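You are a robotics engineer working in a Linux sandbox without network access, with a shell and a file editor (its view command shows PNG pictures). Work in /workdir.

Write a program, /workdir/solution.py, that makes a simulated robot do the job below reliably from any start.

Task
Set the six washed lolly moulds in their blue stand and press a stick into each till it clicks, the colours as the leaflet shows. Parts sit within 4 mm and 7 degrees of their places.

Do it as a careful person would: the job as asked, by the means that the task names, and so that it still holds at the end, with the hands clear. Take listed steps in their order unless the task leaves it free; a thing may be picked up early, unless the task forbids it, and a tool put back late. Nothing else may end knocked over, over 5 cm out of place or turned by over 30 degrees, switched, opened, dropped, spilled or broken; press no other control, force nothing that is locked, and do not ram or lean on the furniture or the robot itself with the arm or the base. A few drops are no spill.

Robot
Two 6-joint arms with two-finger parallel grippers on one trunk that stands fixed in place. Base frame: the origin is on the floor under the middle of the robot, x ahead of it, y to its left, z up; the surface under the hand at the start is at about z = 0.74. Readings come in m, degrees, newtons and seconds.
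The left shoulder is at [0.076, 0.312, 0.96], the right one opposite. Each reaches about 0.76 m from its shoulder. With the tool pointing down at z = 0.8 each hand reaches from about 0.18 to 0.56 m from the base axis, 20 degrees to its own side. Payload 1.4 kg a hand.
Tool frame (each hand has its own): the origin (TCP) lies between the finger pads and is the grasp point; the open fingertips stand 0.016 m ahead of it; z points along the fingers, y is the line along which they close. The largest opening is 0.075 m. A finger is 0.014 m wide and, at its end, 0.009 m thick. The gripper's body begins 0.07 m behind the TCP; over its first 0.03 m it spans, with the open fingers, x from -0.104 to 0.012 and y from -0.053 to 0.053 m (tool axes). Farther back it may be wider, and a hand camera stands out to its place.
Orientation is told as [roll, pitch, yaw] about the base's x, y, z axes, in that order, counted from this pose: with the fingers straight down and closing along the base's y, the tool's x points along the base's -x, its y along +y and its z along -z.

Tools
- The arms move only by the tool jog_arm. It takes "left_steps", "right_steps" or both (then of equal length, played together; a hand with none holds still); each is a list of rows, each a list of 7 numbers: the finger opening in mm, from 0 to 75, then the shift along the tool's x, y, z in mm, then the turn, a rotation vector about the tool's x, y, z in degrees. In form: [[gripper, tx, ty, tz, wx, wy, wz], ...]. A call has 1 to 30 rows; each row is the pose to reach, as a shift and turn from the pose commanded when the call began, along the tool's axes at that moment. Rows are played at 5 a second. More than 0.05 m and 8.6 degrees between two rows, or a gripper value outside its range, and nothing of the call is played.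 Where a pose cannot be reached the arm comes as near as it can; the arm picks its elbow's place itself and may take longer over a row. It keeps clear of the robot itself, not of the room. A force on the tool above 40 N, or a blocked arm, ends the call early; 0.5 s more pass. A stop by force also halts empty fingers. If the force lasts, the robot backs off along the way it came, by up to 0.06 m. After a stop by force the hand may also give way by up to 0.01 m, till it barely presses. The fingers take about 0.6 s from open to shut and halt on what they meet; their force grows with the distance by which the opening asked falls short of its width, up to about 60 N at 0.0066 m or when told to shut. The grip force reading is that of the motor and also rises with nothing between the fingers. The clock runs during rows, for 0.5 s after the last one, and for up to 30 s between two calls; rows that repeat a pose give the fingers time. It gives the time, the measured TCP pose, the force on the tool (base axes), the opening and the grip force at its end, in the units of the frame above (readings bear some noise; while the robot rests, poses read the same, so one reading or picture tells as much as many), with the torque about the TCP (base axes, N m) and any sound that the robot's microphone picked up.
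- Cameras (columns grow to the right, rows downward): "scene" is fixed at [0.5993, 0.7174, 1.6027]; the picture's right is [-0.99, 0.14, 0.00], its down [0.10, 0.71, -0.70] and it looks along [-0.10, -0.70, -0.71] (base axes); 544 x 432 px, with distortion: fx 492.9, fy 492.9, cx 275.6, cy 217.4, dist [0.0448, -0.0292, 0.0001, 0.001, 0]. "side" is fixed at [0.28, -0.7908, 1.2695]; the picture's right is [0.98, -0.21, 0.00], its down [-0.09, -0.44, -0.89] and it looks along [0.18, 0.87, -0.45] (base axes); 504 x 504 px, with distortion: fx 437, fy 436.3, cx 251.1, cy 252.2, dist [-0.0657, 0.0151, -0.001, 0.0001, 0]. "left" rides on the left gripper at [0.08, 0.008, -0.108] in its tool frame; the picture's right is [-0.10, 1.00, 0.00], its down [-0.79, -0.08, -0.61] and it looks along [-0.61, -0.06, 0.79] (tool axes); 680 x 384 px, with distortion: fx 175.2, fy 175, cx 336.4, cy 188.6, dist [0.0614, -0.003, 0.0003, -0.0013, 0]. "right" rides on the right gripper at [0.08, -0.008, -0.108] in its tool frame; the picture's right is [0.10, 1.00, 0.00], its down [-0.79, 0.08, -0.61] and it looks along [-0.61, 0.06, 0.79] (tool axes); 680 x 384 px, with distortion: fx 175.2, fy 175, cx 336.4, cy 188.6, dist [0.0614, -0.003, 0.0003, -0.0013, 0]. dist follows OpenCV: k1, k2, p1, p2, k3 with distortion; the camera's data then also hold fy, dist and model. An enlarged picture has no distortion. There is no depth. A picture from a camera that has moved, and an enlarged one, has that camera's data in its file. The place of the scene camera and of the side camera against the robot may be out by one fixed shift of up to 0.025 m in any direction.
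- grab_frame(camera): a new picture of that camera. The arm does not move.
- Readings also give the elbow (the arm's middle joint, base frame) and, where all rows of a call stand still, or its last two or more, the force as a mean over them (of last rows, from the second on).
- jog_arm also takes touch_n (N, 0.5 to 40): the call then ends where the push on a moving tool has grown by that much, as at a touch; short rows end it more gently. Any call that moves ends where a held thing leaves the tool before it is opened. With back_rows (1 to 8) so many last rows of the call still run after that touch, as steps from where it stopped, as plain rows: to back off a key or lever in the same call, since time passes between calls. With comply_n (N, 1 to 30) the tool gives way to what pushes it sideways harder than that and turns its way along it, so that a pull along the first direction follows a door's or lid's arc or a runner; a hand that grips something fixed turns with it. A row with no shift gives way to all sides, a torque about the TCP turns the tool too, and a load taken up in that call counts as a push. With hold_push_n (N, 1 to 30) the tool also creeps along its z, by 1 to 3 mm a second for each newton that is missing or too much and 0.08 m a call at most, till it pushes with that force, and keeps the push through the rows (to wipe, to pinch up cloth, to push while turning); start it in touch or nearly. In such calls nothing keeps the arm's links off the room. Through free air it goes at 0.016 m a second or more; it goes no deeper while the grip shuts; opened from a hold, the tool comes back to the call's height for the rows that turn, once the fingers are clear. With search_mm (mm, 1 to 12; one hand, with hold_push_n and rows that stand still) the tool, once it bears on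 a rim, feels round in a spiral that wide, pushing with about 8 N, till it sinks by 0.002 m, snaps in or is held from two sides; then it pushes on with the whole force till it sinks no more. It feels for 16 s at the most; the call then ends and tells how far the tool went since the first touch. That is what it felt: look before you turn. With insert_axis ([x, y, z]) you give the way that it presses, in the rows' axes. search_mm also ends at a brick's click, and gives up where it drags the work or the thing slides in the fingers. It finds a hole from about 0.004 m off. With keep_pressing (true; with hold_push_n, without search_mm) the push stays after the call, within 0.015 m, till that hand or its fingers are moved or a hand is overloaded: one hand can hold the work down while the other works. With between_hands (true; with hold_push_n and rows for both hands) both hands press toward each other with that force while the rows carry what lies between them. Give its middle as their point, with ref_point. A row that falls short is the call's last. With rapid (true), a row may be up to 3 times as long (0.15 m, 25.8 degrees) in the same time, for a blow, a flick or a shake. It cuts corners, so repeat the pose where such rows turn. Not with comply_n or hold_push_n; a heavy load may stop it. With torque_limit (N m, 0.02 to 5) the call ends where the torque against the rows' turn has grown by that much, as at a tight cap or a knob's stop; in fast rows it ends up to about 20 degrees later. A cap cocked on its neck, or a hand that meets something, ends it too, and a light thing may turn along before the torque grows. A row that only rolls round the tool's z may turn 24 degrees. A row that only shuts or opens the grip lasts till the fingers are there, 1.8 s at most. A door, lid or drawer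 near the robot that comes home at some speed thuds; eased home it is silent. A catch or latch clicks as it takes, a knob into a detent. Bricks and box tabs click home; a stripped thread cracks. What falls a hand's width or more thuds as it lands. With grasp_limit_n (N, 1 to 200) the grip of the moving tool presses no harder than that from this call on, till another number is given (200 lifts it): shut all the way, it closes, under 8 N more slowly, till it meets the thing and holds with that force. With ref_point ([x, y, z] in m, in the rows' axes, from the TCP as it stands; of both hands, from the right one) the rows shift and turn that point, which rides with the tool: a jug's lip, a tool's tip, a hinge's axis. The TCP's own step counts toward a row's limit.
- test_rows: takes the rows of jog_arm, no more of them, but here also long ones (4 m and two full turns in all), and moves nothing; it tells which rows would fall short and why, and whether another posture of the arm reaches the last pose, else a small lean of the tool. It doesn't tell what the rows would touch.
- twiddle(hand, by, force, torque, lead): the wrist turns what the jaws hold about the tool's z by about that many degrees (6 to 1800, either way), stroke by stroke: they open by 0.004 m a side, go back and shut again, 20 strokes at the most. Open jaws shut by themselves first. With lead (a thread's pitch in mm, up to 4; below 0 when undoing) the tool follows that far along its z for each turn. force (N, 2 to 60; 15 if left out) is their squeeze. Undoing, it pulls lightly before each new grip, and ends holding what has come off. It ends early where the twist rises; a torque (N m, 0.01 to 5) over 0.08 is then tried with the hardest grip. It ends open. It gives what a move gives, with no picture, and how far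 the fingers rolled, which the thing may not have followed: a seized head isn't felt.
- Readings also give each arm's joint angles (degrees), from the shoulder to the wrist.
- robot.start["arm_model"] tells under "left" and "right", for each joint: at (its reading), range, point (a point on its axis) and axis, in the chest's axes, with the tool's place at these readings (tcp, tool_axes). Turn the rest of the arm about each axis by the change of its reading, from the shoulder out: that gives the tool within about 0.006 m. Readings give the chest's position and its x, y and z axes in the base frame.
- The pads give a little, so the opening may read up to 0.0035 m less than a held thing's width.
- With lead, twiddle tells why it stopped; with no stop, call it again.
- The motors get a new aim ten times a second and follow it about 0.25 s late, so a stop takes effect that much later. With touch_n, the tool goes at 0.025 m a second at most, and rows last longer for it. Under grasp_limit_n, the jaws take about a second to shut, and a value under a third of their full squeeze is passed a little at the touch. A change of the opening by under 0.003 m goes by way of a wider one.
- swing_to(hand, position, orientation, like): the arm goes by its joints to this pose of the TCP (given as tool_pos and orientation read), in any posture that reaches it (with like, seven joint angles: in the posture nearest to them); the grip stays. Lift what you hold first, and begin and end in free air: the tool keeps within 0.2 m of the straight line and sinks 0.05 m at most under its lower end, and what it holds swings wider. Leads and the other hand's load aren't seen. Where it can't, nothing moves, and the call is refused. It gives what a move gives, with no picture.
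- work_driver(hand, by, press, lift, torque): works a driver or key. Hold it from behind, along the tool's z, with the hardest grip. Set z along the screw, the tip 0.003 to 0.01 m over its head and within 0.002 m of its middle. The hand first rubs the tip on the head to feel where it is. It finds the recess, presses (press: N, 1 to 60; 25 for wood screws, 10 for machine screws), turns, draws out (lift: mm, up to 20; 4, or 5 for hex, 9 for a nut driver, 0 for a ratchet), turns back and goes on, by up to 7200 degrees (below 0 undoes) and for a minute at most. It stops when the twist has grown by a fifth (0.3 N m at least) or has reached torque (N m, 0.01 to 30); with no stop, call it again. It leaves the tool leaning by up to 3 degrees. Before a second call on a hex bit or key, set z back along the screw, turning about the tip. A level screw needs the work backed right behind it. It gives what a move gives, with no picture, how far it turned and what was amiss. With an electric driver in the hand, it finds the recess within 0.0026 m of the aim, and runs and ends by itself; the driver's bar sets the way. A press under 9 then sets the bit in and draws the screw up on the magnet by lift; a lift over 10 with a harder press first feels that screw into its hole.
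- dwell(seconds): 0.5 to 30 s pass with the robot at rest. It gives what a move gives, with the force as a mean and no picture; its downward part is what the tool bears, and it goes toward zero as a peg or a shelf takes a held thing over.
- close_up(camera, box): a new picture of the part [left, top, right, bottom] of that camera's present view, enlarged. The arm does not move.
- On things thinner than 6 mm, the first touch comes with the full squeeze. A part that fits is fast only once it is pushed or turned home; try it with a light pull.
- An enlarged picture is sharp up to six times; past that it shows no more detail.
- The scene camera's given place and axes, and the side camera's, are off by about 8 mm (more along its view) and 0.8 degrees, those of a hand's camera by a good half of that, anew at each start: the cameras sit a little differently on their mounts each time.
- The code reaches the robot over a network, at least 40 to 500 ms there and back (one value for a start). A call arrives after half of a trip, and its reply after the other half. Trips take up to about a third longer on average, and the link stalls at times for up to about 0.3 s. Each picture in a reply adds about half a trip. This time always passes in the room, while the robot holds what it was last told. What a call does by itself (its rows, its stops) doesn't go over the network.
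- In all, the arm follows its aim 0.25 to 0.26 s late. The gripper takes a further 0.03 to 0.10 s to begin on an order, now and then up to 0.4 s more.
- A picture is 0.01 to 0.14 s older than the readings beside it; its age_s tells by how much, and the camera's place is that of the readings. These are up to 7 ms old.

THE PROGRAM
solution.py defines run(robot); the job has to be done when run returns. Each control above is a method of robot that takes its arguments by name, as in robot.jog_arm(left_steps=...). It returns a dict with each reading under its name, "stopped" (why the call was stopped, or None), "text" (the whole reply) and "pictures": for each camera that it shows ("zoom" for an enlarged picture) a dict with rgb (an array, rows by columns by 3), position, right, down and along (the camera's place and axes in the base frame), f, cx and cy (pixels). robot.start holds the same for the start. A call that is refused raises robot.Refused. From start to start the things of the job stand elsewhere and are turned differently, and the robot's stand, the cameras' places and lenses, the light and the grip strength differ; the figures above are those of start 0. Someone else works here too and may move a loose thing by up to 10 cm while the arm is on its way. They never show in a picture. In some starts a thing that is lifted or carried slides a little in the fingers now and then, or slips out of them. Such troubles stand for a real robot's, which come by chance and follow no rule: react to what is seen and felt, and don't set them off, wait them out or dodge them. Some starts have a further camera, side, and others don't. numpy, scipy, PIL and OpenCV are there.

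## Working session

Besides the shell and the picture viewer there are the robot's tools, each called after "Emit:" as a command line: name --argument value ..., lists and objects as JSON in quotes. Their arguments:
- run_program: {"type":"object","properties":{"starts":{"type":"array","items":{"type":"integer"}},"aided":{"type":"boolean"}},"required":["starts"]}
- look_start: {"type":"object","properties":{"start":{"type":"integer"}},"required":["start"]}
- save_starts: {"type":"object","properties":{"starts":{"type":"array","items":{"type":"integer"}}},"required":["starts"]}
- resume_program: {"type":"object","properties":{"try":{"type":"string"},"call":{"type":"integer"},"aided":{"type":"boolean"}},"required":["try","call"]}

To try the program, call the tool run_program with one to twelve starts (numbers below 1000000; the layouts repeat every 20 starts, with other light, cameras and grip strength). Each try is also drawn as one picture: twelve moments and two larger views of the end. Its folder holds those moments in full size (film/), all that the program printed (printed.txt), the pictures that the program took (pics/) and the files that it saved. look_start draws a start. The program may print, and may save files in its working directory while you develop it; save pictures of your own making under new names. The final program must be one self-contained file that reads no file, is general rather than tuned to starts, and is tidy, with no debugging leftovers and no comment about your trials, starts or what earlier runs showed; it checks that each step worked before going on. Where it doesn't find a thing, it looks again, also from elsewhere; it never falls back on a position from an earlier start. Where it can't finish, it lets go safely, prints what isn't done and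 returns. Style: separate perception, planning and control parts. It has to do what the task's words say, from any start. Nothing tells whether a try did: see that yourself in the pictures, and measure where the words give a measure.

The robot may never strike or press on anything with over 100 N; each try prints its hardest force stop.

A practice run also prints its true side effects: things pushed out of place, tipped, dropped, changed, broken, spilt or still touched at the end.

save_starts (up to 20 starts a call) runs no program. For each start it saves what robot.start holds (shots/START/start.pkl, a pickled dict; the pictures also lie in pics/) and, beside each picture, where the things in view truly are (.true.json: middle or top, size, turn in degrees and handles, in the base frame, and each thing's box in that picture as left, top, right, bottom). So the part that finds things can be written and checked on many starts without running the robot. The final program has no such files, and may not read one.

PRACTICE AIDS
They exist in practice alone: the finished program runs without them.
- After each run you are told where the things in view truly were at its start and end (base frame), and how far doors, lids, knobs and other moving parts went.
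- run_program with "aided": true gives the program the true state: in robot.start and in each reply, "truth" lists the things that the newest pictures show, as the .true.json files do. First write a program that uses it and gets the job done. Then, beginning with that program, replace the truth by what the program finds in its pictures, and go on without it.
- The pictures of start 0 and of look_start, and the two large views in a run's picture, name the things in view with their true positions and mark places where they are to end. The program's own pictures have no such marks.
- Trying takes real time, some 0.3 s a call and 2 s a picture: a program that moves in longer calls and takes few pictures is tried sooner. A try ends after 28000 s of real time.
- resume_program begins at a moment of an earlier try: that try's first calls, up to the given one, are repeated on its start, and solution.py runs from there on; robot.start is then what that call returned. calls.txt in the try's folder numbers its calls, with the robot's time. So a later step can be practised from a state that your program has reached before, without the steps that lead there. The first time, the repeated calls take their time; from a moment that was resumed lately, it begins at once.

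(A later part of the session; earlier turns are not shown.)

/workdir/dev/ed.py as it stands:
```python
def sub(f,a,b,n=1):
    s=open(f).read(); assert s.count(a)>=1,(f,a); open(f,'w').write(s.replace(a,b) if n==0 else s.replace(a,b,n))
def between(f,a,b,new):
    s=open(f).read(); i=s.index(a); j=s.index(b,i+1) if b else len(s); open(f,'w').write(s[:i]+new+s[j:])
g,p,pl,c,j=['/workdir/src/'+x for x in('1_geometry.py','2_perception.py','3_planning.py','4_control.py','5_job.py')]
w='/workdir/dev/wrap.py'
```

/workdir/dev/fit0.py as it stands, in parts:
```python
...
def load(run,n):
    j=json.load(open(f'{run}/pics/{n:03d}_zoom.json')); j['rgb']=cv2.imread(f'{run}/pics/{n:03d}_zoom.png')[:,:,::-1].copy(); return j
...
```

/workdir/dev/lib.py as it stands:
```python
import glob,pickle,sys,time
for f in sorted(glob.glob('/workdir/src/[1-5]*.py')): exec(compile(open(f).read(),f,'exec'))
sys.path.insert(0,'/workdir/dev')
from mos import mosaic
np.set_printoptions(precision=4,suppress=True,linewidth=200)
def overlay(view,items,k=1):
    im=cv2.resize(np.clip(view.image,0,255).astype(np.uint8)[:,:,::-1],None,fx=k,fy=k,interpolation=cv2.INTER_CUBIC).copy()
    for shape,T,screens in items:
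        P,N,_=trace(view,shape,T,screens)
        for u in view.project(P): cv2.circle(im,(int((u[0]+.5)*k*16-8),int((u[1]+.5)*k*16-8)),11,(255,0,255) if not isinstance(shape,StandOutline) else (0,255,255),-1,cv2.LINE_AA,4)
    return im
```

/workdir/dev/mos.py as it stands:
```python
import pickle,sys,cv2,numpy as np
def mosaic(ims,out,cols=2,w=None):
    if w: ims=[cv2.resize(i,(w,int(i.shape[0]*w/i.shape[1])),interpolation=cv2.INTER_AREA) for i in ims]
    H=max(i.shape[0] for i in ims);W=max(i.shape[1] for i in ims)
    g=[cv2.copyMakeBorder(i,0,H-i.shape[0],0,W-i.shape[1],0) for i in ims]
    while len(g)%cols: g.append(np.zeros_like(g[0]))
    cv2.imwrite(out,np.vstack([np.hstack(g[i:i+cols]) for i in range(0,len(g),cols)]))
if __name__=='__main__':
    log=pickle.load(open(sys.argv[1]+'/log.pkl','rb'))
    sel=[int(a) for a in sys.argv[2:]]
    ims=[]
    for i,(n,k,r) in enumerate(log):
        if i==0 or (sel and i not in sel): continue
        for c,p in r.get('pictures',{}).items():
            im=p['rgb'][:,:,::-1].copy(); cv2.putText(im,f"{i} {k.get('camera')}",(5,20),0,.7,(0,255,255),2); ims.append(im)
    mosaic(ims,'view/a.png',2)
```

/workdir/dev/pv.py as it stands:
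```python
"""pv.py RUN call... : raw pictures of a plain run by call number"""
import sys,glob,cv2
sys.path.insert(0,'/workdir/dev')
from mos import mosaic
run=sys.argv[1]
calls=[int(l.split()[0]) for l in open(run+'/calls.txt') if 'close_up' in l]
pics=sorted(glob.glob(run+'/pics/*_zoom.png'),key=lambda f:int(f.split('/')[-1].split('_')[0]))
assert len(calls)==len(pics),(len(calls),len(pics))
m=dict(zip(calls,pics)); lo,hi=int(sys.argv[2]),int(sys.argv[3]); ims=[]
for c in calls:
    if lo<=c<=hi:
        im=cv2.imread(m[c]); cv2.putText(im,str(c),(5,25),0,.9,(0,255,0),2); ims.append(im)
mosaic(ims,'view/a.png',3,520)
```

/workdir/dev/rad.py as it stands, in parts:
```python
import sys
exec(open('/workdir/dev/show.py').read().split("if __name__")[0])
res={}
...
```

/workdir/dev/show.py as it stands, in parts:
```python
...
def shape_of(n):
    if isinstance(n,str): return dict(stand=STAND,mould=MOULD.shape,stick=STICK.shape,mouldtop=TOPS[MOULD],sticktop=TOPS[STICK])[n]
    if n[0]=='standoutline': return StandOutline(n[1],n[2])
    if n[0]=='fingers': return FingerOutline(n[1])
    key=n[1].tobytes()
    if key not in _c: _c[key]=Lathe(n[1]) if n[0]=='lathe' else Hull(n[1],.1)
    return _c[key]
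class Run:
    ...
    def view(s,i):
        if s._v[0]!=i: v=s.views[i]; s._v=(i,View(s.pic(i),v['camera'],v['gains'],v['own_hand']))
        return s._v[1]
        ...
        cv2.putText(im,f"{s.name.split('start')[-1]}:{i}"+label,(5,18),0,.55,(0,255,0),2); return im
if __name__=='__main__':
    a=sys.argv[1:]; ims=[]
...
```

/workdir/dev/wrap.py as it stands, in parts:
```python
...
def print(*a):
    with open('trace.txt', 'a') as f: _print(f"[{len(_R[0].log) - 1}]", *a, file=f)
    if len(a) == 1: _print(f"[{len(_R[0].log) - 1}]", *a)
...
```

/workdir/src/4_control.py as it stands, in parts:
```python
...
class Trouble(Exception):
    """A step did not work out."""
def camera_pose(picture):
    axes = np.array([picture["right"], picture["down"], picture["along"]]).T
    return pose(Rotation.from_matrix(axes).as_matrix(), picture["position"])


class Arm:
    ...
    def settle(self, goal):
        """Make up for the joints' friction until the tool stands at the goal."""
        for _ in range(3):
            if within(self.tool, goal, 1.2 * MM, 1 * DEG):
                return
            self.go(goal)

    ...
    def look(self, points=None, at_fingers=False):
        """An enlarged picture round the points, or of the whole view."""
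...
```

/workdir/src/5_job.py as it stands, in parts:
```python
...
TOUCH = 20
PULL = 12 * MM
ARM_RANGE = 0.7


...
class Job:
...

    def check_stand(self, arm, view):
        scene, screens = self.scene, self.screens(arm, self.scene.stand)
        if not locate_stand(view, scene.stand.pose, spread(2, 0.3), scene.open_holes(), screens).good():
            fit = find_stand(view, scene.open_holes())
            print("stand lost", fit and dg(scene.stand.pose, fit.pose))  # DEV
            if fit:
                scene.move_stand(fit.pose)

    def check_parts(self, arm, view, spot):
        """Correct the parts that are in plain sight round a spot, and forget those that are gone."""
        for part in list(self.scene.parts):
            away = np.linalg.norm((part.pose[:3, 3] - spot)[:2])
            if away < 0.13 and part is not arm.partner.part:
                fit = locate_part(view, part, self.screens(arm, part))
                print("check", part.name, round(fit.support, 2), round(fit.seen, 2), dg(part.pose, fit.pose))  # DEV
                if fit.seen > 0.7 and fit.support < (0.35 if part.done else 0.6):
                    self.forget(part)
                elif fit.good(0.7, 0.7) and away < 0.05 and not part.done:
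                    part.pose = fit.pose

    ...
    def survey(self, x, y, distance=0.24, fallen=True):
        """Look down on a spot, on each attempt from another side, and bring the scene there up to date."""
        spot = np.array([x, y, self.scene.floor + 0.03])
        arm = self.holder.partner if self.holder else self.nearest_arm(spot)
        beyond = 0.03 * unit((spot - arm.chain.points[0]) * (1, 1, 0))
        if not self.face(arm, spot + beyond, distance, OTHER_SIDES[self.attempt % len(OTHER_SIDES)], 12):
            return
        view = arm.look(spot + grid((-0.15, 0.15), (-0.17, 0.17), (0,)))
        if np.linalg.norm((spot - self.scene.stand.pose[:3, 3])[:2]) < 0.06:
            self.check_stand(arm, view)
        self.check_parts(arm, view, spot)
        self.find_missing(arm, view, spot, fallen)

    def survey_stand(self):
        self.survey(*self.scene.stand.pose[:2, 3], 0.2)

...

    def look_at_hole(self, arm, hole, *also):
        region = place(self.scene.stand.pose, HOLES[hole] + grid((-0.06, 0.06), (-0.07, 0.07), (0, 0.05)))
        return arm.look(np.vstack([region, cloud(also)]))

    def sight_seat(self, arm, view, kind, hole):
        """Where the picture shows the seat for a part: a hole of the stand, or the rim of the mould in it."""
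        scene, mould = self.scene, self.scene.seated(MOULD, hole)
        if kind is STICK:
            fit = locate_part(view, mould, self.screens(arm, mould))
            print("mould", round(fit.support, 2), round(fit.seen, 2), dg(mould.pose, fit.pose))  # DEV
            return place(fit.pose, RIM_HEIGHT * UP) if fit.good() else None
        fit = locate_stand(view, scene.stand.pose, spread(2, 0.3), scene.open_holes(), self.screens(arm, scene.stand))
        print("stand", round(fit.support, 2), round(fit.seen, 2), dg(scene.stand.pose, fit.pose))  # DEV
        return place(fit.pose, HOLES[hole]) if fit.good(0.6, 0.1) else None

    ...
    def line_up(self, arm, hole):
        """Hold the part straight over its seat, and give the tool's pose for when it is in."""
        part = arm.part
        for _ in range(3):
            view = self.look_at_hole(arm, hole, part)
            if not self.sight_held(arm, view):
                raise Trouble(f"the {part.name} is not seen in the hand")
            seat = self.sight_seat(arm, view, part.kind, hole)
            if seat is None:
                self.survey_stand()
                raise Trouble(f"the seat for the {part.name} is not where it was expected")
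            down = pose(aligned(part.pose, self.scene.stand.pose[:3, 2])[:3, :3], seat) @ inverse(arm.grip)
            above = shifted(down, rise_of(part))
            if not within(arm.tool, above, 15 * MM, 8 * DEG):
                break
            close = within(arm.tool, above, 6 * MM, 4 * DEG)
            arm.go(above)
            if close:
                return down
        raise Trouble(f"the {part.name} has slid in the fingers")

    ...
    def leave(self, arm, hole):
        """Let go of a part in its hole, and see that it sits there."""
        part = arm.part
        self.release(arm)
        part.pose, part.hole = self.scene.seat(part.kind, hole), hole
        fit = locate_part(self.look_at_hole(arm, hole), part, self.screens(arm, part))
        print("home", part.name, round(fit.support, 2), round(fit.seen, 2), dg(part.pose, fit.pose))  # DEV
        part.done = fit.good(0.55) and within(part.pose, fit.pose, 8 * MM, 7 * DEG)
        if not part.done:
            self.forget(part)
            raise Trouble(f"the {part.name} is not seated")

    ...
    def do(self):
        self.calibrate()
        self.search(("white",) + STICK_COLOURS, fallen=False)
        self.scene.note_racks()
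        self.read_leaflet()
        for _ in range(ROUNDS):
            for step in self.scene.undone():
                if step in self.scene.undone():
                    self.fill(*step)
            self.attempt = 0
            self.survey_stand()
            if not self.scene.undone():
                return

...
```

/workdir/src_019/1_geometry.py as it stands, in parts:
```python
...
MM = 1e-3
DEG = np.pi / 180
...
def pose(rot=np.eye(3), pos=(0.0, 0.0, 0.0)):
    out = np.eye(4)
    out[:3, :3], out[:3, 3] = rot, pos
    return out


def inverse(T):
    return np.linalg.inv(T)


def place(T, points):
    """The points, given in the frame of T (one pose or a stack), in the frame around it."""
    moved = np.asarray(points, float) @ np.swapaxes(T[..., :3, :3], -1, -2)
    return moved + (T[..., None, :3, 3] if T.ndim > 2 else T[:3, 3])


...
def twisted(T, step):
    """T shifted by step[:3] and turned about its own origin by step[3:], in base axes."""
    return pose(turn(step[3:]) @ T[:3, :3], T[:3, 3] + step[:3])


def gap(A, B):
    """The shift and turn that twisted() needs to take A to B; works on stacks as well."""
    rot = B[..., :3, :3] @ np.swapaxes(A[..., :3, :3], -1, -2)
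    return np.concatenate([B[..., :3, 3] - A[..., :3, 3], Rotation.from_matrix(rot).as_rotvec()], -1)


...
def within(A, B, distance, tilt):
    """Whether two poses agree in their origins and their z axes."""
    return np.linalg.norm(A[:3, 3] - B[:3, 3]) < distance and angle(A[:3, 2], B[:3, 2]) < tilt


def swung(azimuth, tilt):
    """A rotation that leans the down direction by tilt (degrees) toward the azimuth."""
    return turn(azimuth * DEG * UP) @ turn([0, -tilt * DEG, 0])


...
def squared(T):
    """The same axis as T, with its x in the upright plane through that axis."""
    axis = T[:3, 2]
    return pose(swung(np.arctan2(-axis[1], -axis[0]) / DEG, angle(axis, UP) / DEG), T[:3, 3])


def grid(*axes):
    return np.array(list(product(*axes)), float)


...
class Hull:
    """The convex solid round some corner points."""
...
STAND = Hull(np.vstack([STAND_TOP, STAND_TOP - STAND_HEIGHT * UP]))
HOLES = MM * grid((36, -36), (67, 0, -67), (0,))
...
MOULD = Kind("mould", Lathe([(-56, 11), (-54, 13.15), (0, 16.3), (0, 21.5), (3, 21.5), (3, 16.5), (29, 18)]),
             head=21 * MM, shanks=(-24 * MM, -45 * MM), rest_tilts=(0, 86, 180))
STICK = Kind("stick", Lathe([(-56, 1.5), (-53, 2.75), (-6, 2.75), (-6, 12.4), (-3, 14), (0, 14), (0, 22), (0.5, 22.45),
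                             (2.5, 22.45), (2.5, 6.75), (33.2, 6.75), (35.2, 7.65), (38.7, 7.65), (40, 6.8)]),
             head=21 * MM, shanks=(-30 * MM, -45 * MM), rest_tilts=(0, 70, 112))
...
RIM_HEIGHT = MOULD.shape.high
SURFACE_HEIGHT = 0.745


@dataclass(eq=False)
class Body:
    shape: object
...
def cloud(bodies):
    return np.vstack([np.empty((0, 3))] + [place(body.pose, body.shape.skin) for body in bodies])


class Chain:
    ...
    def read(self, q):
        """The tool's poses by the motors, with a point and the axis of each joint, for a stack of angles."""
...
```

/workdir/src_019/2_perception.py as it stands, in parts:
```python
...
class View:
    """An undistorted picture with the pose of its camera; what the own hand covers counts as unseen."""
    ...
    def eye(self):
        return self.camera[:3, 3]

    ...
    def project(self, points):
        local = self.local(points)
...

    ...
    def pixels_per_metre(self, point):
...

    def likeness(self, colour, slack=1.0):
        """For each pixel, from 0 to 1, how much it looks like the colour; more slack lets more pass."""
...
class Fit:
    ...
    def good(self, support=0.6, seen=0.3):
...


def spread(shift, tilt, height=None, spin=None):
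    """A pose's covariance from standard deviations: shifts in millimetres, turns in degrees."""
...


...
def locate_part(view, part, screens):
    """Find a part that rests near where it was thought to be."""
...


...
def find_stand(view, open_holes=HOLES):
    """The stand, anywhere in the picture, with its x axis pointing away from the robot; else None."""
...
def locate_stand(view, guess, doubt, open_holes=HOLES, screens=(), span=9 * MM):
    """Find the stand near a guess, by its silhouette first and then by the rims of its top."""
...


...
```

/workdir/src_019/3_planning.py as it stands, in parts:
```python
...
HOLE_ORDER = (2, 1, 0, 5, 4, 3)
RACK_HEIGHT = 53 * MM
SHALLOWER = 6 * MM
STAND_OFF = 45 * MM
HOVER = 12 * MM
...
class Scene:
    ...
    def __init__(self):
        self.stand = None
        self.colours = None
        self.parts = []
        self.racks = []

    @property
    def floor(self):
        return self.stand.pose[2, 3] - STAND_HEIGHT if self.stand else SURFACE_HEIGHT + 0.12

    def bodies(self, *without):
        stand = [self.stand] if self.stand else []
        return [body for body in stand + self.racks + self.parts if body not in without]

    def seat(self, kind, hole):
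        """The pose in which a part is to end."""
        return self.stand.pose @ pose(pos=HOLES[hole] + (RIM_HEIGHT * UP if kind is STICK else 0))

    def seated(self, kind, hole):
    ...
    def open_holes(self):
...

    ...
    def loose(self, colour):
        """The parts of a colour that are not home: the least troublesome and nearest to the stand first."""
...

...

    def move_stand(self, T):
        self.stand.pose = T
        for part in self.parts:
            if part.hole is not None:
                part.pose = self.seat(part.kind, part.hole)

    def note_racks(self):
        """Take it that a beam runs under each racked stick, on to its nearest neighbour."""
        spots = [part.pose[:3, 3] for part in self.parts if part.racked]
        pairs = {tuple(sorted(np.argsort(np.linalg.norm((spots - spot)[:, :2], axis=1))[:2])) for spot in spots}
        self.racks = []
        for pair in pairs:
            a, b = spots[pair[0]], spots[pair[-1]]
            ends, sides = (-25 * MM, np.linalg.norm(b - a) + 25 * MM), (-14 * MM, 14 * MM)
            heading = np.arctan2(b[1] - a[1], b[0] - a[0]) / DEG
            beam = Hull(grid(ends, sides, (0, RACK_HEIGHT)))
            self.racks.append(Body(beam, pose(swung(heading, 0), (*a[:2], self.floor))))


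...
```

View /workdir/view/a.png

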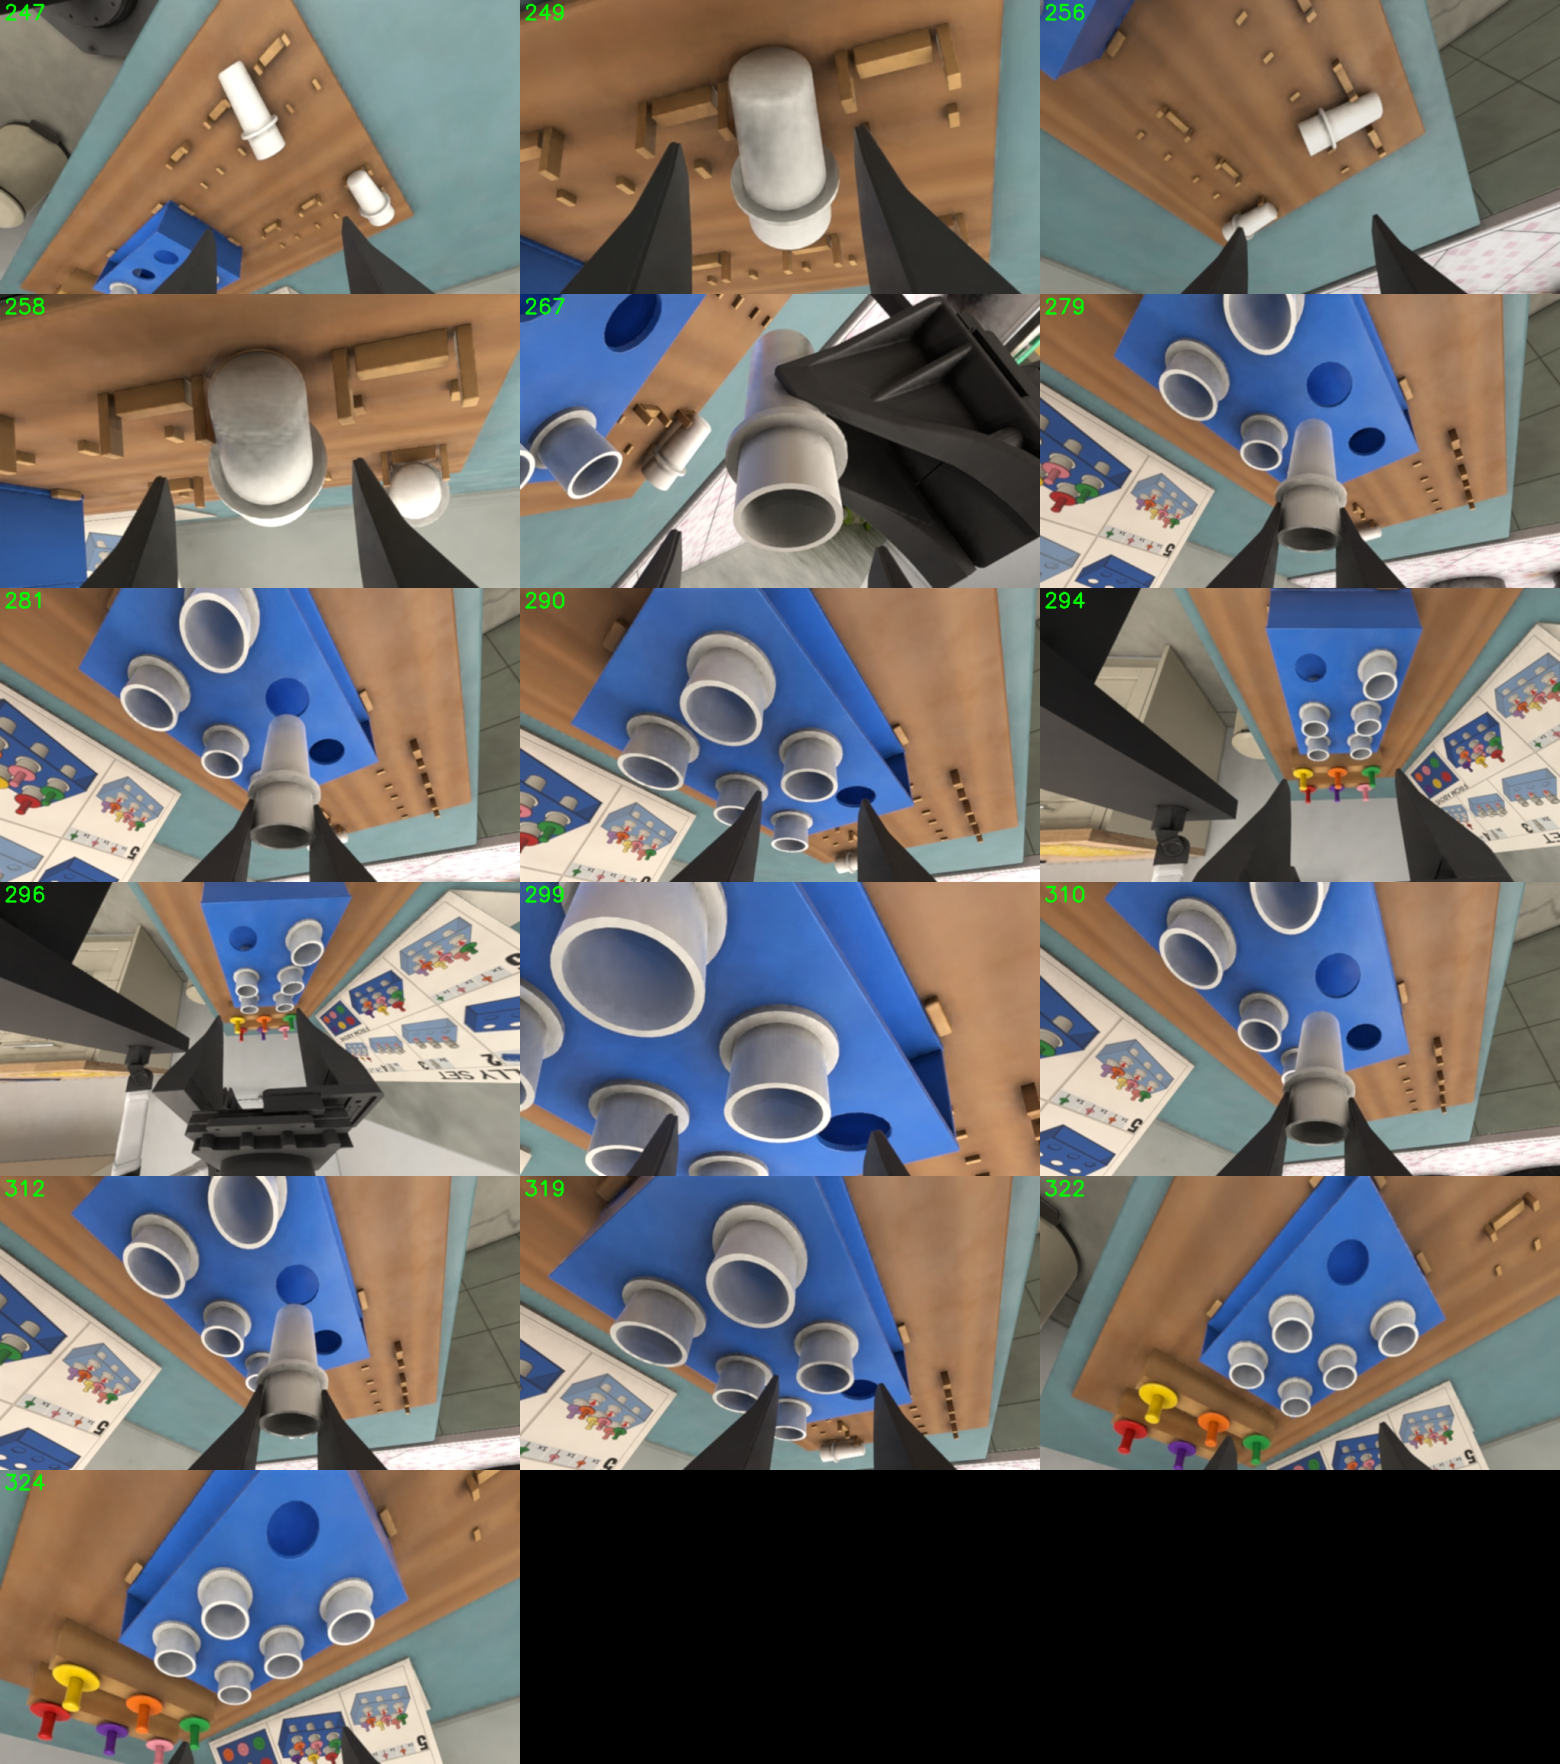

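```bash
cd /workdir && cat > dev/standtrack.py <<'E'
exec(open('/workdir/dev/lib.py').read())
import json
run=sys.argv[1]
calls=[int(l.split()[0]) for l in open(run+'/calls.txt') if 'close_up' in l]
pics=sorted(glob.glob(run+'/pics/*_zoom.png'),key=lambda f:int(f.split('/')[-1].split('_')[0]))
for c,f in zip(calls,pics):
    if not int(sys.argv[2])<=c<=int(sys.argv[3]): continue
    p=json.load(open(f[:-4]+'.json')); p['rgb']=cv2.imread(f)[:,:,::-1]
    v=View(p,camera_pose(p),np.ones(3,np.float32))
    if v.likeness('blue').mean()<.12 or v.eye[1]>0.0: continue
    fit=locate_stand(v,pose(pos=(.485,-.01,.83)),spread(20,4),HOLES[3:],span=40*MM)
    fit=locate_stand(v,fit.pose,spread(20,4),HOLES[3:],span=12*MM)
    if fit.support>.45: print(c,v.eye.round(3),'stand',(fit.pose[:3,3]*1000).round(1),'yaw %.1f'%(np.arctan2(fit.pose[1,0],fit.pose[0,0])/DEG),'%.2f'%fit.support)
E
dev/py dev/standtrack.py runs/023_start163 60 320; python3 dev/pv.py runs/023_start163 226 248
```

```text
92 [ 0.412 -0.138  1.002] stand [484.2   1.5 828.5] yaw -4.6 0.96
94 [ 0.415 -0.134  1.011] stand [485.7   0.4 827.2] yaw -4.9 0.95
101 [ 0.4   -0.143  0.95 ] stand [486.4  -4.6 828.6] yaw -4.9 0.87
133 [ 0.413 -0.071  1.004] stand [477.8   3.6 826.5] yaw -4.6 0.90
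140 [ 0.397 -0.08   0.943] stand [478.4  -0.9 827.4] yaw -4.6 0.83
170 [ 0.418 -0.027  0.984] stand [469.6   4.5 824. ] yaw -4.4 0.78
177 [ 0.398 -0.042  0.919] stand [472.7  -3.  824.7] yaw -4.2 0.80
209 [ 0.353 -0.154  1.002] stand [481.9  -5.1 827.7] yaw -4.4 0.83
218 [ 0.338 -0.164  0.946] stand [483.8 -10.5 828.6] yaw -4.7 0.62
279 [ 0.366 -0.102  1.002] stand [463.1  -3.2 825.4] yaw -2.8 0.73
281 [ 0.351 -0.102  1.   ] stand [463.5  -4.7 826. ] yaw -2.9 0.64
319 [ 0.36  -0.127  0.942] stand [465.6 -10.7 826.1] yaw -3.0 0.45
```

```bash
cd /workdir && cat > solution.py <<'E'
def run(robot):
    print(robot.start["time_s"], robot.start["left_tool_pos"])
E
```

```text
(no output)
```

Emit:
resume_program --try "023_start163" --call 255

```text
start 163: the program ran to its end; ended at 504 s after 0 calls; force stops 0; side effects: lolly mould1 on the floor; picture: runs/024_start163/film.png
truly, at the start (base frame, m): lolly mould middle [0.583, 0.325, 0.771], turned -90.0 degrees; lolly mould middle [0.583, 0.25, 0.771], turned -90.0 degrees; lolly mould middle [0.583, 0.175, 0.771], turned -90.0 degrees; lolly mould middle [0.413, 0.325, 0.771], turned -90.0 degrees; lolly mould middle [0.413, 0.25, 0.771], turned -90.0 degrees; lolly mould middle [0.413, 0.175, 0.771], turned -90.0 degrees; lolly stick middle [0.405, -0.31, 0.802], turned -90.0 degrees; lolly stick middle [0.405, -0.21, 0.802], turned -90.0 degrees; lolly stick middle [0.485, -0.31, 0.802], turned -90.0 degrees; lolly stick middle [0.565, -0.21, 0.802], turned -90.0 degrees; lolly stick middle [0.565, -0.31, 0.802], turned -90.0 degrees; lolly stick middle [0.485, -0.21, 0.802], turned -90.0 degrees; mould stand middle [0.485, -0.01, 0.783], turned -90.0 degrees; wooden draining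 board middle [0.505, -0.01, 0.771], turned -90.0 degrees
truly, at the end (base frame, m): lolly mould middle [0.583, 0.324, 0.771], turned -91.0 degrees; lolly mould middle [0.192, 0.347, 0.019], turned 155.0 degrees; lolly mould middle [0.522, -0.011, 0.803], turned 136.0 degrees; lolly mould middle [0.422, 0.287, 0.769], turned -99.0 degrees; lolly mould middle [0.519, 0.056, 0.803], turned 141.0 degrees; lolly mould middle [0.519, -0.077, 0.803], turned 126.0 degrees; lolly stick middle [0.405, -0.31, 0.802], turned -90.0 degrees; lolly stick middle [0.405, -0.21, 0.802], turned -90.0 degrees; lolly stick middle [0.485, -0.31, 0.802], turned -90.0 degrees; lolly stick middle [0.565, -0.21, 0.802], turned -90.0 degrees; lolly stick middle [0.565, -0.31, 0.802], turned -90.0 degrees; lolly stick middle [0.485, -0.21, 0.802], turned -90.0 degrees; mould stand middle [0.484, -0.011, 0.783], turned -90.0 degrees; wooden draining board middle [0.505, -0.01, 0.771], turned -90.0 degrees
503.9 [0.4208, 0.2416, 0.9635]
```

View /workdir/view/a.png

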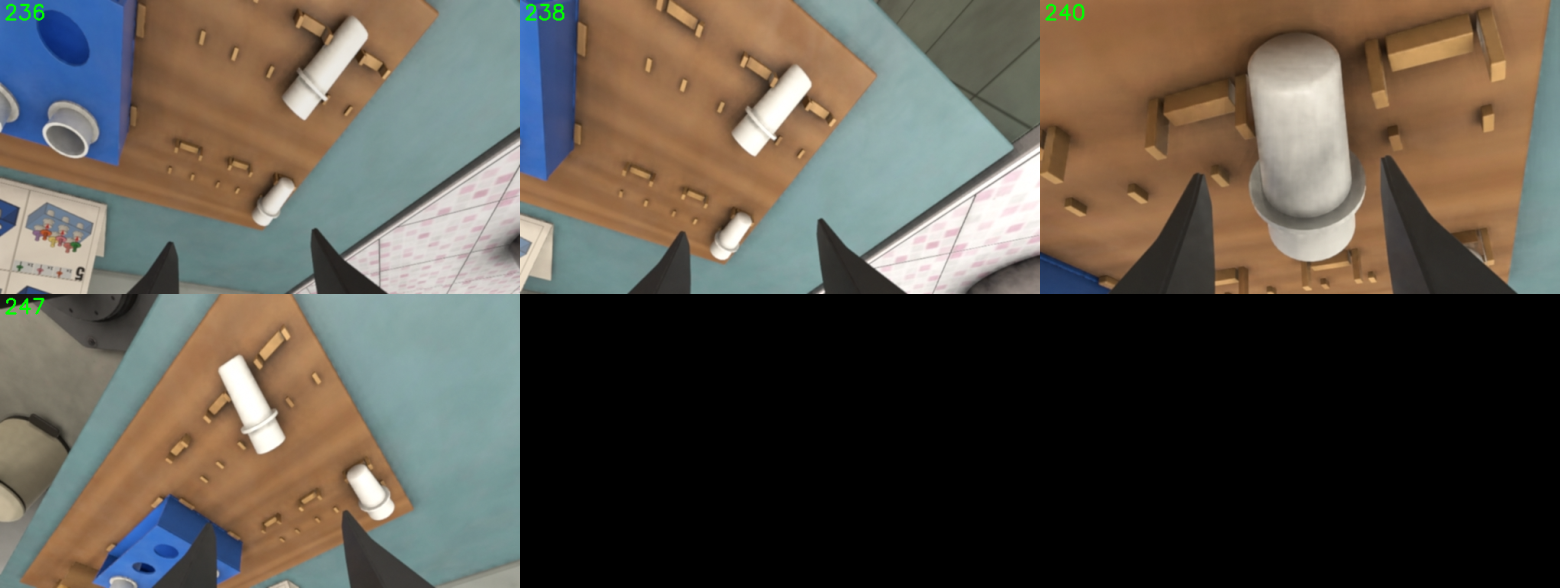

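```bash
cd /workdir && cp solution_023.py solution.py; python3 - <<'E'
import glob,json,numpy as np
run='runs/023_start163'
calls=[int(l.split()[0]) for l in open(run+'/calls.txt') if 'close_up' in l]
pics=sorted(glob.glob(run+'/pics/*_zoom.png'),key=lambda f:int(f.split('/')[-1].split('_')[0]))
for c,f in zip(calls,pics):
    if 218<=c<=260:
        p=json.load(open(f[:-4]+'.json')); print(c,f.split('/')[-1],p['position'],p['along'])
E
sed -n '219,236p' runs/023_start163/calls.txt | tr '\n' ';'
```

```text
218 255_zoom.png [0.3381, -0.1643, 0.9459] [0.6907, 0.5901, -0.4179]
222 259_zoom.png [0.3249, 0.3224, 1.0485] [0.6976, 0.0242, -0.7161]
224 262_zoom.png [0.2822, 0.3345, 0.896] [0.7782, -0.0941, -0.6209]
236 274_zoom.png [0.325, 0.1474, 1.0763] [0.7416, 0.3542, -0.5697]
238 276_zoom.png [0.3326, 0.2066, 1.0522] [0.599, 0.3752, -0.7074]
240 279_zoom.png [0.2588, 0.3237, 0.8679] [0.8213, -0.2958, -0.4879]
247 286_zoom.png [0.3464, 0.3646, 1.0467] [0.517, -0.5094, -0.6878]
249 288_zoom.png [0.2362, 0.3327, 0.8718] [0.8132, -0.3101, -0.4925]
256 296_zoom.png [0.3758, 0.1649, 1.0494] [0.3804, 0.6076, -0.6972]
258 298_zoom.png [0.2308, 0.3293, 0.8061] [0.94, -0.3086, -0.1456]
219 444.1 s jog_arm;220 446.4 s jog_arm;221 447.6 s jog_arm;222 447.8 s close_up;223 451.8 s jog_arm;224 452.0 s close_up;225 454.8 s jog_arm;226 455.8 s jog_arm;227 457.7 s jog_arm;228 459.2 s jog_arm;229 460.1 s jog_arm;230 461.5 s jog_arm;231 462.9 s jog_arm;232 466.9 s jog_arm;233 467.8 s jog_arm;234 471.0 s jog_arm;235 472.3 s jog_arm;236 472.6 s close_up;
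```

```bash
cd /workdir && cat > dev/cr.py <<'E'
import sys
exec(open('/workdir/dev/show.py').read().split("if __name__")[0])
R=Run('runs/017_start113')
F=[f for f in R.fits if f['shape']=='mould' and f['support']<9 and f['support']>.7 and abs(f['pose'][2,2])<.2 and f['pose'][2,3]<R.fits[-1]['pose'][2,3]-.03]
sights=[f for f in F if np.linalg.norm(R.views[f['i']]['camera'][:3,3]-f['pose'][:3,3])<.2]
for f in sights: print(f['i'],f['pose'][:3,3],f['pose'][:3,2])
boxes=eval(sys.argv[1]); ims=[]
T0=[squared(f['pose']) for f in sights]
for i,k in eval(sys.argv[2]):
    v=R.view(i); im=np.clip(v.image,0,255).astype(np.uint8)[:,:,::-1].copy(); K=4
    T=T0[k]; c=v.project(place(T,MM*np.array([-15,0,-15.]))); s=int(.065*v.pixels_per_metre(T[:3,3]))
    M=np.array([[350/s,0,350-c[0]*350/s],[0,350/s,250-c[1]*350/s]]); im=cv2.warpAffine(im,M,(700,500),flags=cv2.INTER_CUBIC)
    for b in boxes:
        P=MM*grid(*b); u=v.project(place(T,P))@M[:,:2].T+M[:,2]
        for a in range(8):
            for e in (1,2,4):
                if not a&e: cv2.line(im,tuple(u[a].astype(int)),tuple(u[a|e].astype(int)),(255,255,0),1,cv2.LINE_AA)
    cv2.putText(im,str((i,k)),(5,25),0,.8,(0,255,0),2); ims.append(im)
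if ims: mosaic(ims,'view/a.png',2)
# stand discrepancies
for run in glob.glob('runs/017*') if len(sys.argv)>3 else ():
    R=Run(run); d=[np.linalg.norm(place(f['pose'],HOLES)-place(f['guess'],HOLES),axis=1).max()*1000 for f in R.fits if f['shape'][0]=='standoutline' and not f['shape'][2] and f['i']>60 and f['support']>.6]
    print(run,np.round(d,1))
E
dev/py dev/cr.py "[]" "[]" x
```

```text
60 [0.4265 0.1625 0.7787] [ 0.9997 -0.0245  0.0093]
91 [0.5964 0.1583 0.7782] [ 0.9997 -0.0254  0.0065]
127 [0.4286 0.238  0.7785] [ 0.9996 -0.0262  0.0095]
158 [0.5984 0.2331 0.7782] [ 0.9996 -0.0286  0.0065]
192 [0.4306 0.3119 0.7788] [ 0.9993 -0.0372  0.0082]
225 [0.6006 0.31   0.7785] [ 0.9994 -0.0333  0.0074]
runs/017_start119 [1.5 1.4 0.7 1.8 1.2 1.5 1.3 0.5]
runs/017_start118 [0.7 0.7 1.8 2.4 1.  1.2 0.9 0.8]
runs/017_start108 [0.3 0.8 2.1 0.8 0.8 0.8 0.6]
runs/017_start116 [1.  1.3 3.  1.5 1.6 1.7 1.9]
runs/017_start113 [2.7 1.2 2.1 1.1 1.4 1.5 0.7]
runs/017_start114 [1.1 0.8 2.9 0.8 0.9 1.2 0.8]
runs/017_start115 [2.1 2.8 1.6 1.1 0.9 1.4 1.6]
runs/017_start117 [1.5 1.2 2.1 1.1 1.  1.2 0.4]
runs/017_start105 [1.  1.1 2.5 1.6 0.4 1.1 1.1]
runs/017_start112 [1.7 0.9 2.4 0.7 1.2 0.9 1.9]
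```

```bash
cd /workdir && dev/py dev/cr.py "[((-21.5,-5),(-20,20),(-55,-38)),((-21.5,-15),(-17,17),(8,14))]" "[(60,0),(127,0),(89,0),(125,0)]" >/dev/null
```

```text
(no output)
```

View /workdir/view/a.png

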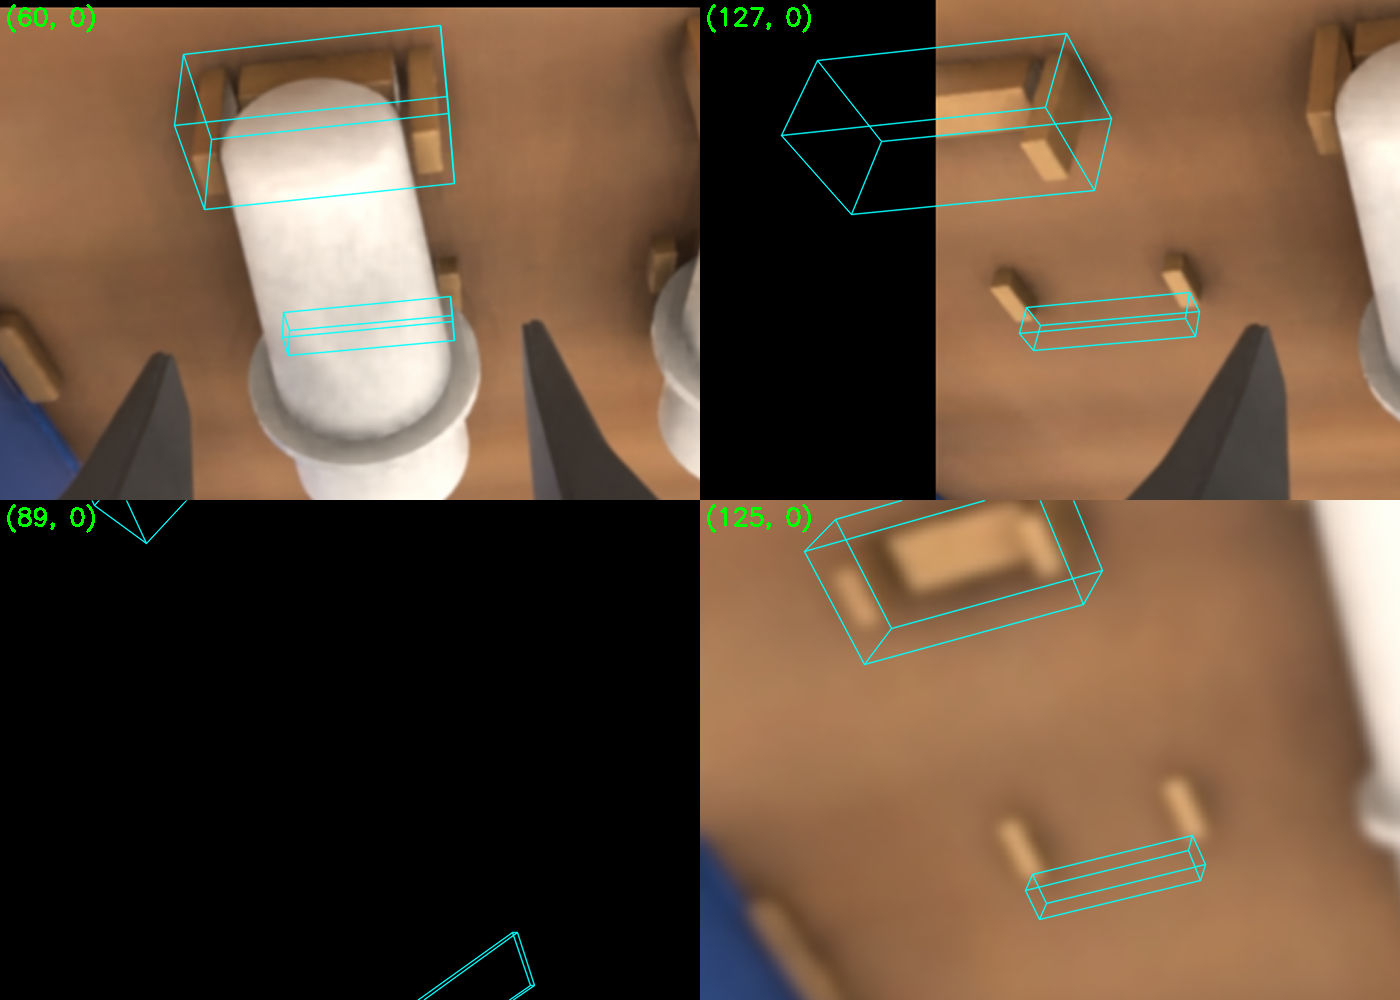

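```bash
cd /workdir && cp -r src src_023 && PYTHONPATH=dev python3 - <<'E'
from ed import *
sub(g,'''def grid(*axes):''','''def footprint(T):
    """T as seen from above: level, and at height zero."""
    return pose(swung(np.arctan2(T[1, 0], T[0, 0]) / DEG, 0), T[:3, 3] * (1, 1, 0))


def grid(*axes):''')
sub(g,'''SURFACE_HEIGHT = 0.745
''','''SURFACE_HEIGHT = 0.745

# The board bears each lying mould in a cradle and between two pegs; in that mould's frame, with x up.
CRADLE = [Hull(MM * grid((-21.5, 0), (-19, 19), (-53, -41)), 7 * MM), Hull(MM * grid((-21.5, -16), (-18, 18), (-4, 7)))]
''')
sub(pl,'RACK_HEIGHT = 53 * MM\n','RACK_HEIGHT = 53 * MM\nBOARD_SHIFT = 40 * MM\n')
sub(pl,'        self.racks = []\n\n    @property','        self.racks = []\n        self.cradles = []\n\n    @property')
between(pl,'    def bodies(self, *without):','    def seat(','''    def bodies(self, *without):
        """All that is known, but for some things and the cradles in which these lie."""
        stand = [self.stand] if self.stand else []
        cradles = [cradle for cradle in self.cradles
                   if not any(thing and within(cradle.pose, thing.pose, 10 * MM, 10 * DEG) for thing in without)]
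        return [body for body in stand + self.racks + cradles + self.parts if body not in without]

''')
between(pl,'    def move_stand(self, T):','    def note_racks(','''    def move_stand(self, T, held):
        """The stand is cleated to the board: where it has shifted a little, all on the board has come along."""
        if np.linalg.norm(T[:3, 3] - self.stand.pose[:3, 3]) < BOARD_SHIFT:
            motion = footprint(T) @ inverse(footprint(self.stand.pose))
            for body in self.racks + self.cradles + [part for part in self.parts if part not in held]:
                body.pose = motion @ body.pose
        self.stand.pose = T
        for part in self.parts:
            if part.hole is not None:
                part.pose = self.seat(part.kind, part.hole)

    def note_cradles(self):
        """Take it that each mould that lies level is in a cradle."""
        self.cradles = [Body(shape, squared(part.pose)) for part in self.parts for shape in CRADLE
                        if part.kind is MOULD and abs(part.pose[2, 2]) < 0.2]

''')
between(j,'    def check_stand(self, arm, view):','    def check_parts(','''    def check_stand(self, arm, view):
        """Follow the stand if the picture shows it away from its place."""
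        scene, screens = self.scene, self.screens(arm, self.scene.stand)
        known, holes = scene.stand.pose, scene.open_holes()
        fit = locate_stand(view, known, spread(2, 0.3), holes, screens)
        moved = np.linalg.norm(place(fit.pose, HOLES) - place(known, HOLES), axis=1).max()
        print("stand", round(moved / MM, 1), round(fit.support, 2), round(fit.seen, 2))  # DEV
        if fit.good(0.75, 0.1) and moved < STAND_PLAY:
            return
        fit = locate_stand(view, known, spread(10, 1, 3, 2), holes, screens, 30 * MM)
        fit = fit if fit.good(0.75, 0.2) else find_stand(view, holes)
        if fit:
            print("stand moved", gap(known, fit.pose), fit.support, fit.seen)  # DEV
            scene.move_stand(fit.pose, [hand.part for hand in self.arms])

''')
sub(j,'PULL = 12 * MM\n','PULL = 12 * MM\nSTAND_PLAY = 4 * MM\n')
sub(j,'self.scene.stand.pose[:3, 3])[:2]) < 0.06:\n            self.check_stand','self.scene.stand.pose[:3, 3])[:2]) < 0.1:\n            self.check_stand')
sub(j,'''        for _ in range(3):
            if self.last_seen or not scene.loose(colour):''','''        if self.attempt:
            self.survey_stand()
        for _ in range(3):
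            if self.last_seen or not scene.loose(colour):''')
between(j,'    def look_at_hole(','    def sight_seat(','''    def look_at_hole(self, arm, hole, *also):
        region = place(self.scene.stand.pose, HOLES[hole] + grid((-0.06, 0.06), (-0.07, 0.07), (0, 0.05)))
        return arm.look(np.vstack([region, cloud(also)]))

''')
sub(j,'''                raise Trouble(f"the {part.name} is not seen in the hand")
''','''                raise Trouble(f"the {part.name} is not seen in the hand")
            self.check_stand(arm, view)
''')
sub(j,'''        fit = locate_part(self.look_at_hole(arm, hole), part, self.screens(arm, part))
''','''        view = self.look_at_hole(arm, hole)
        self.check_stand(arm, view)
        fit = locate_part(view, part, self.screens(arm, part))
''')
sub(j,'        self.scene.note_racks()\n','        self.scene.note_racks()\n        self.scene.note_cradles()\n')
E
cat > dev/cs.py <<'E'
import sys
exec(open('/workdir/dev/show.py').read().split("if __name__")[0])
from multiprocessing import Pool
def one(run):
    R=Run(run); seen=set(); out=[]; rng=np.random.default_rng(1)
    for f in R.fits:
        if f['i'] in seen or f['shape'] not in('mouldtop','sticktop') or f['guess'] is None: continue
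        sc=R.screens(f); st=[b for b in sc if b.shape is STAND]
        v=R.view(f['i'])
        if not st or np.linalg.norm((f['pose'][:3,3]-st[0].pose[:3,3])[:2])>.09 or np.linalg.norm(v.eye-f['pose'][:3,3])>.25: continue
        seen.add(f['i']); known=st[0].pose
        sc=[b for b in sc if b.shape is not STAND]+[Body(MOULD.shape if f['shape']=='mouldtop' else STICK.shape,f['pose'])]
        holes=[h for h in HOLES if not any(b.shape is MOULD.shape and np.linalg.norm(b.pose[:3,3]-place(known,h))<.01 for b in sc)]
        off=lambda A,B: np.linalg.norm(place(A,HOLES)-place(B,HOLES),axis=1).max()*1000
        a=locate_stand(v,known,spread(2,.3),holes,sc)
        az=rng.uniform(0,6.3); wrong=twisted(known,np.r_[.015*np.cos(az),.015*np.sin(az),0,0,0,rng.choice([-1,1])*1.6*DEG]); mo=wrong@inverse(known)
        sc2=[Body(b.shape,mo@b.pose) if isinstance(b.shape,Lathe) else b for b in sc]
        b=locate_stand(v,wrong,spread(2,.3),holes,sc2); noticed=not(b.good(.75,.1) and off(b.pose,wrong)<4)
        c=locate_stand(v,wrong,spread(10,1,3,2),holes,sc2,30*MM)
        out.append((len(holes),a.support,a.seen,off(a.pose,known),noticed,c.support,c.seen,off(c.pose,known)))
    return out
A=np.array(sum(Pool(6).map(one,sys.argv[1:]),[]),float); np.set_printoptions(precision=2,suppress=True)
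for name,m in(('moulds',A[:,0]>0),('sticks',A[:,0]==0)):
    print(name,m.sum(),'cols: sup seen moved | noticed sup seen err'); print(np.percentile(A[m,1:],[0,5,50,95,100],axis=0))
    ok=m&(A[:,5]>=.75)&(A[:,6]>=.2); print(' accepted',ok.sum(),'err pct',np.percentile(A[ok,7],[50,90,100]))
E
nproc; dev/py dev/cs.py runs/017_start11[2-7]
```

```text
2
moulds 30 cols: sup seen moved | noticed sup seen err
[[ 0.89  0.4   0.91  1.    0.31  0.41  0.93]
 [ 0.91  0.41  1.2   1.    0.5   0.42  1.18]
 [ 0.98  0.74  1.82  1.    0.91  0.73  1.95]
 [ 1.    0.86  2.69  1.    0.97  0.88 12.32]
 [ 1.    0.87  2.9   1.    0.98  0.88 34.3 ]]
 accepted 25 err pct [1.74 2.55 2.9 ]
sticks 94 cols: sup seen moved | noticed sup seen err
[[ 0.83  0.13  0.38  1.    0.38  0.14  0.47]
 [ 0.88  0.16  0.73  1.    0.46  0.19  1.05]
 [ 0.97  0.43  1.61  1.    0.74  0.44  2.09]
 [ 1.    0.66  2.68  1.    0.92  0.68 13.37]
 [ 1.    0.71  3.02  1.    0.96  0.75 17.06]]
 accepted 45 err pct [1.76 2.64 3.36]
```

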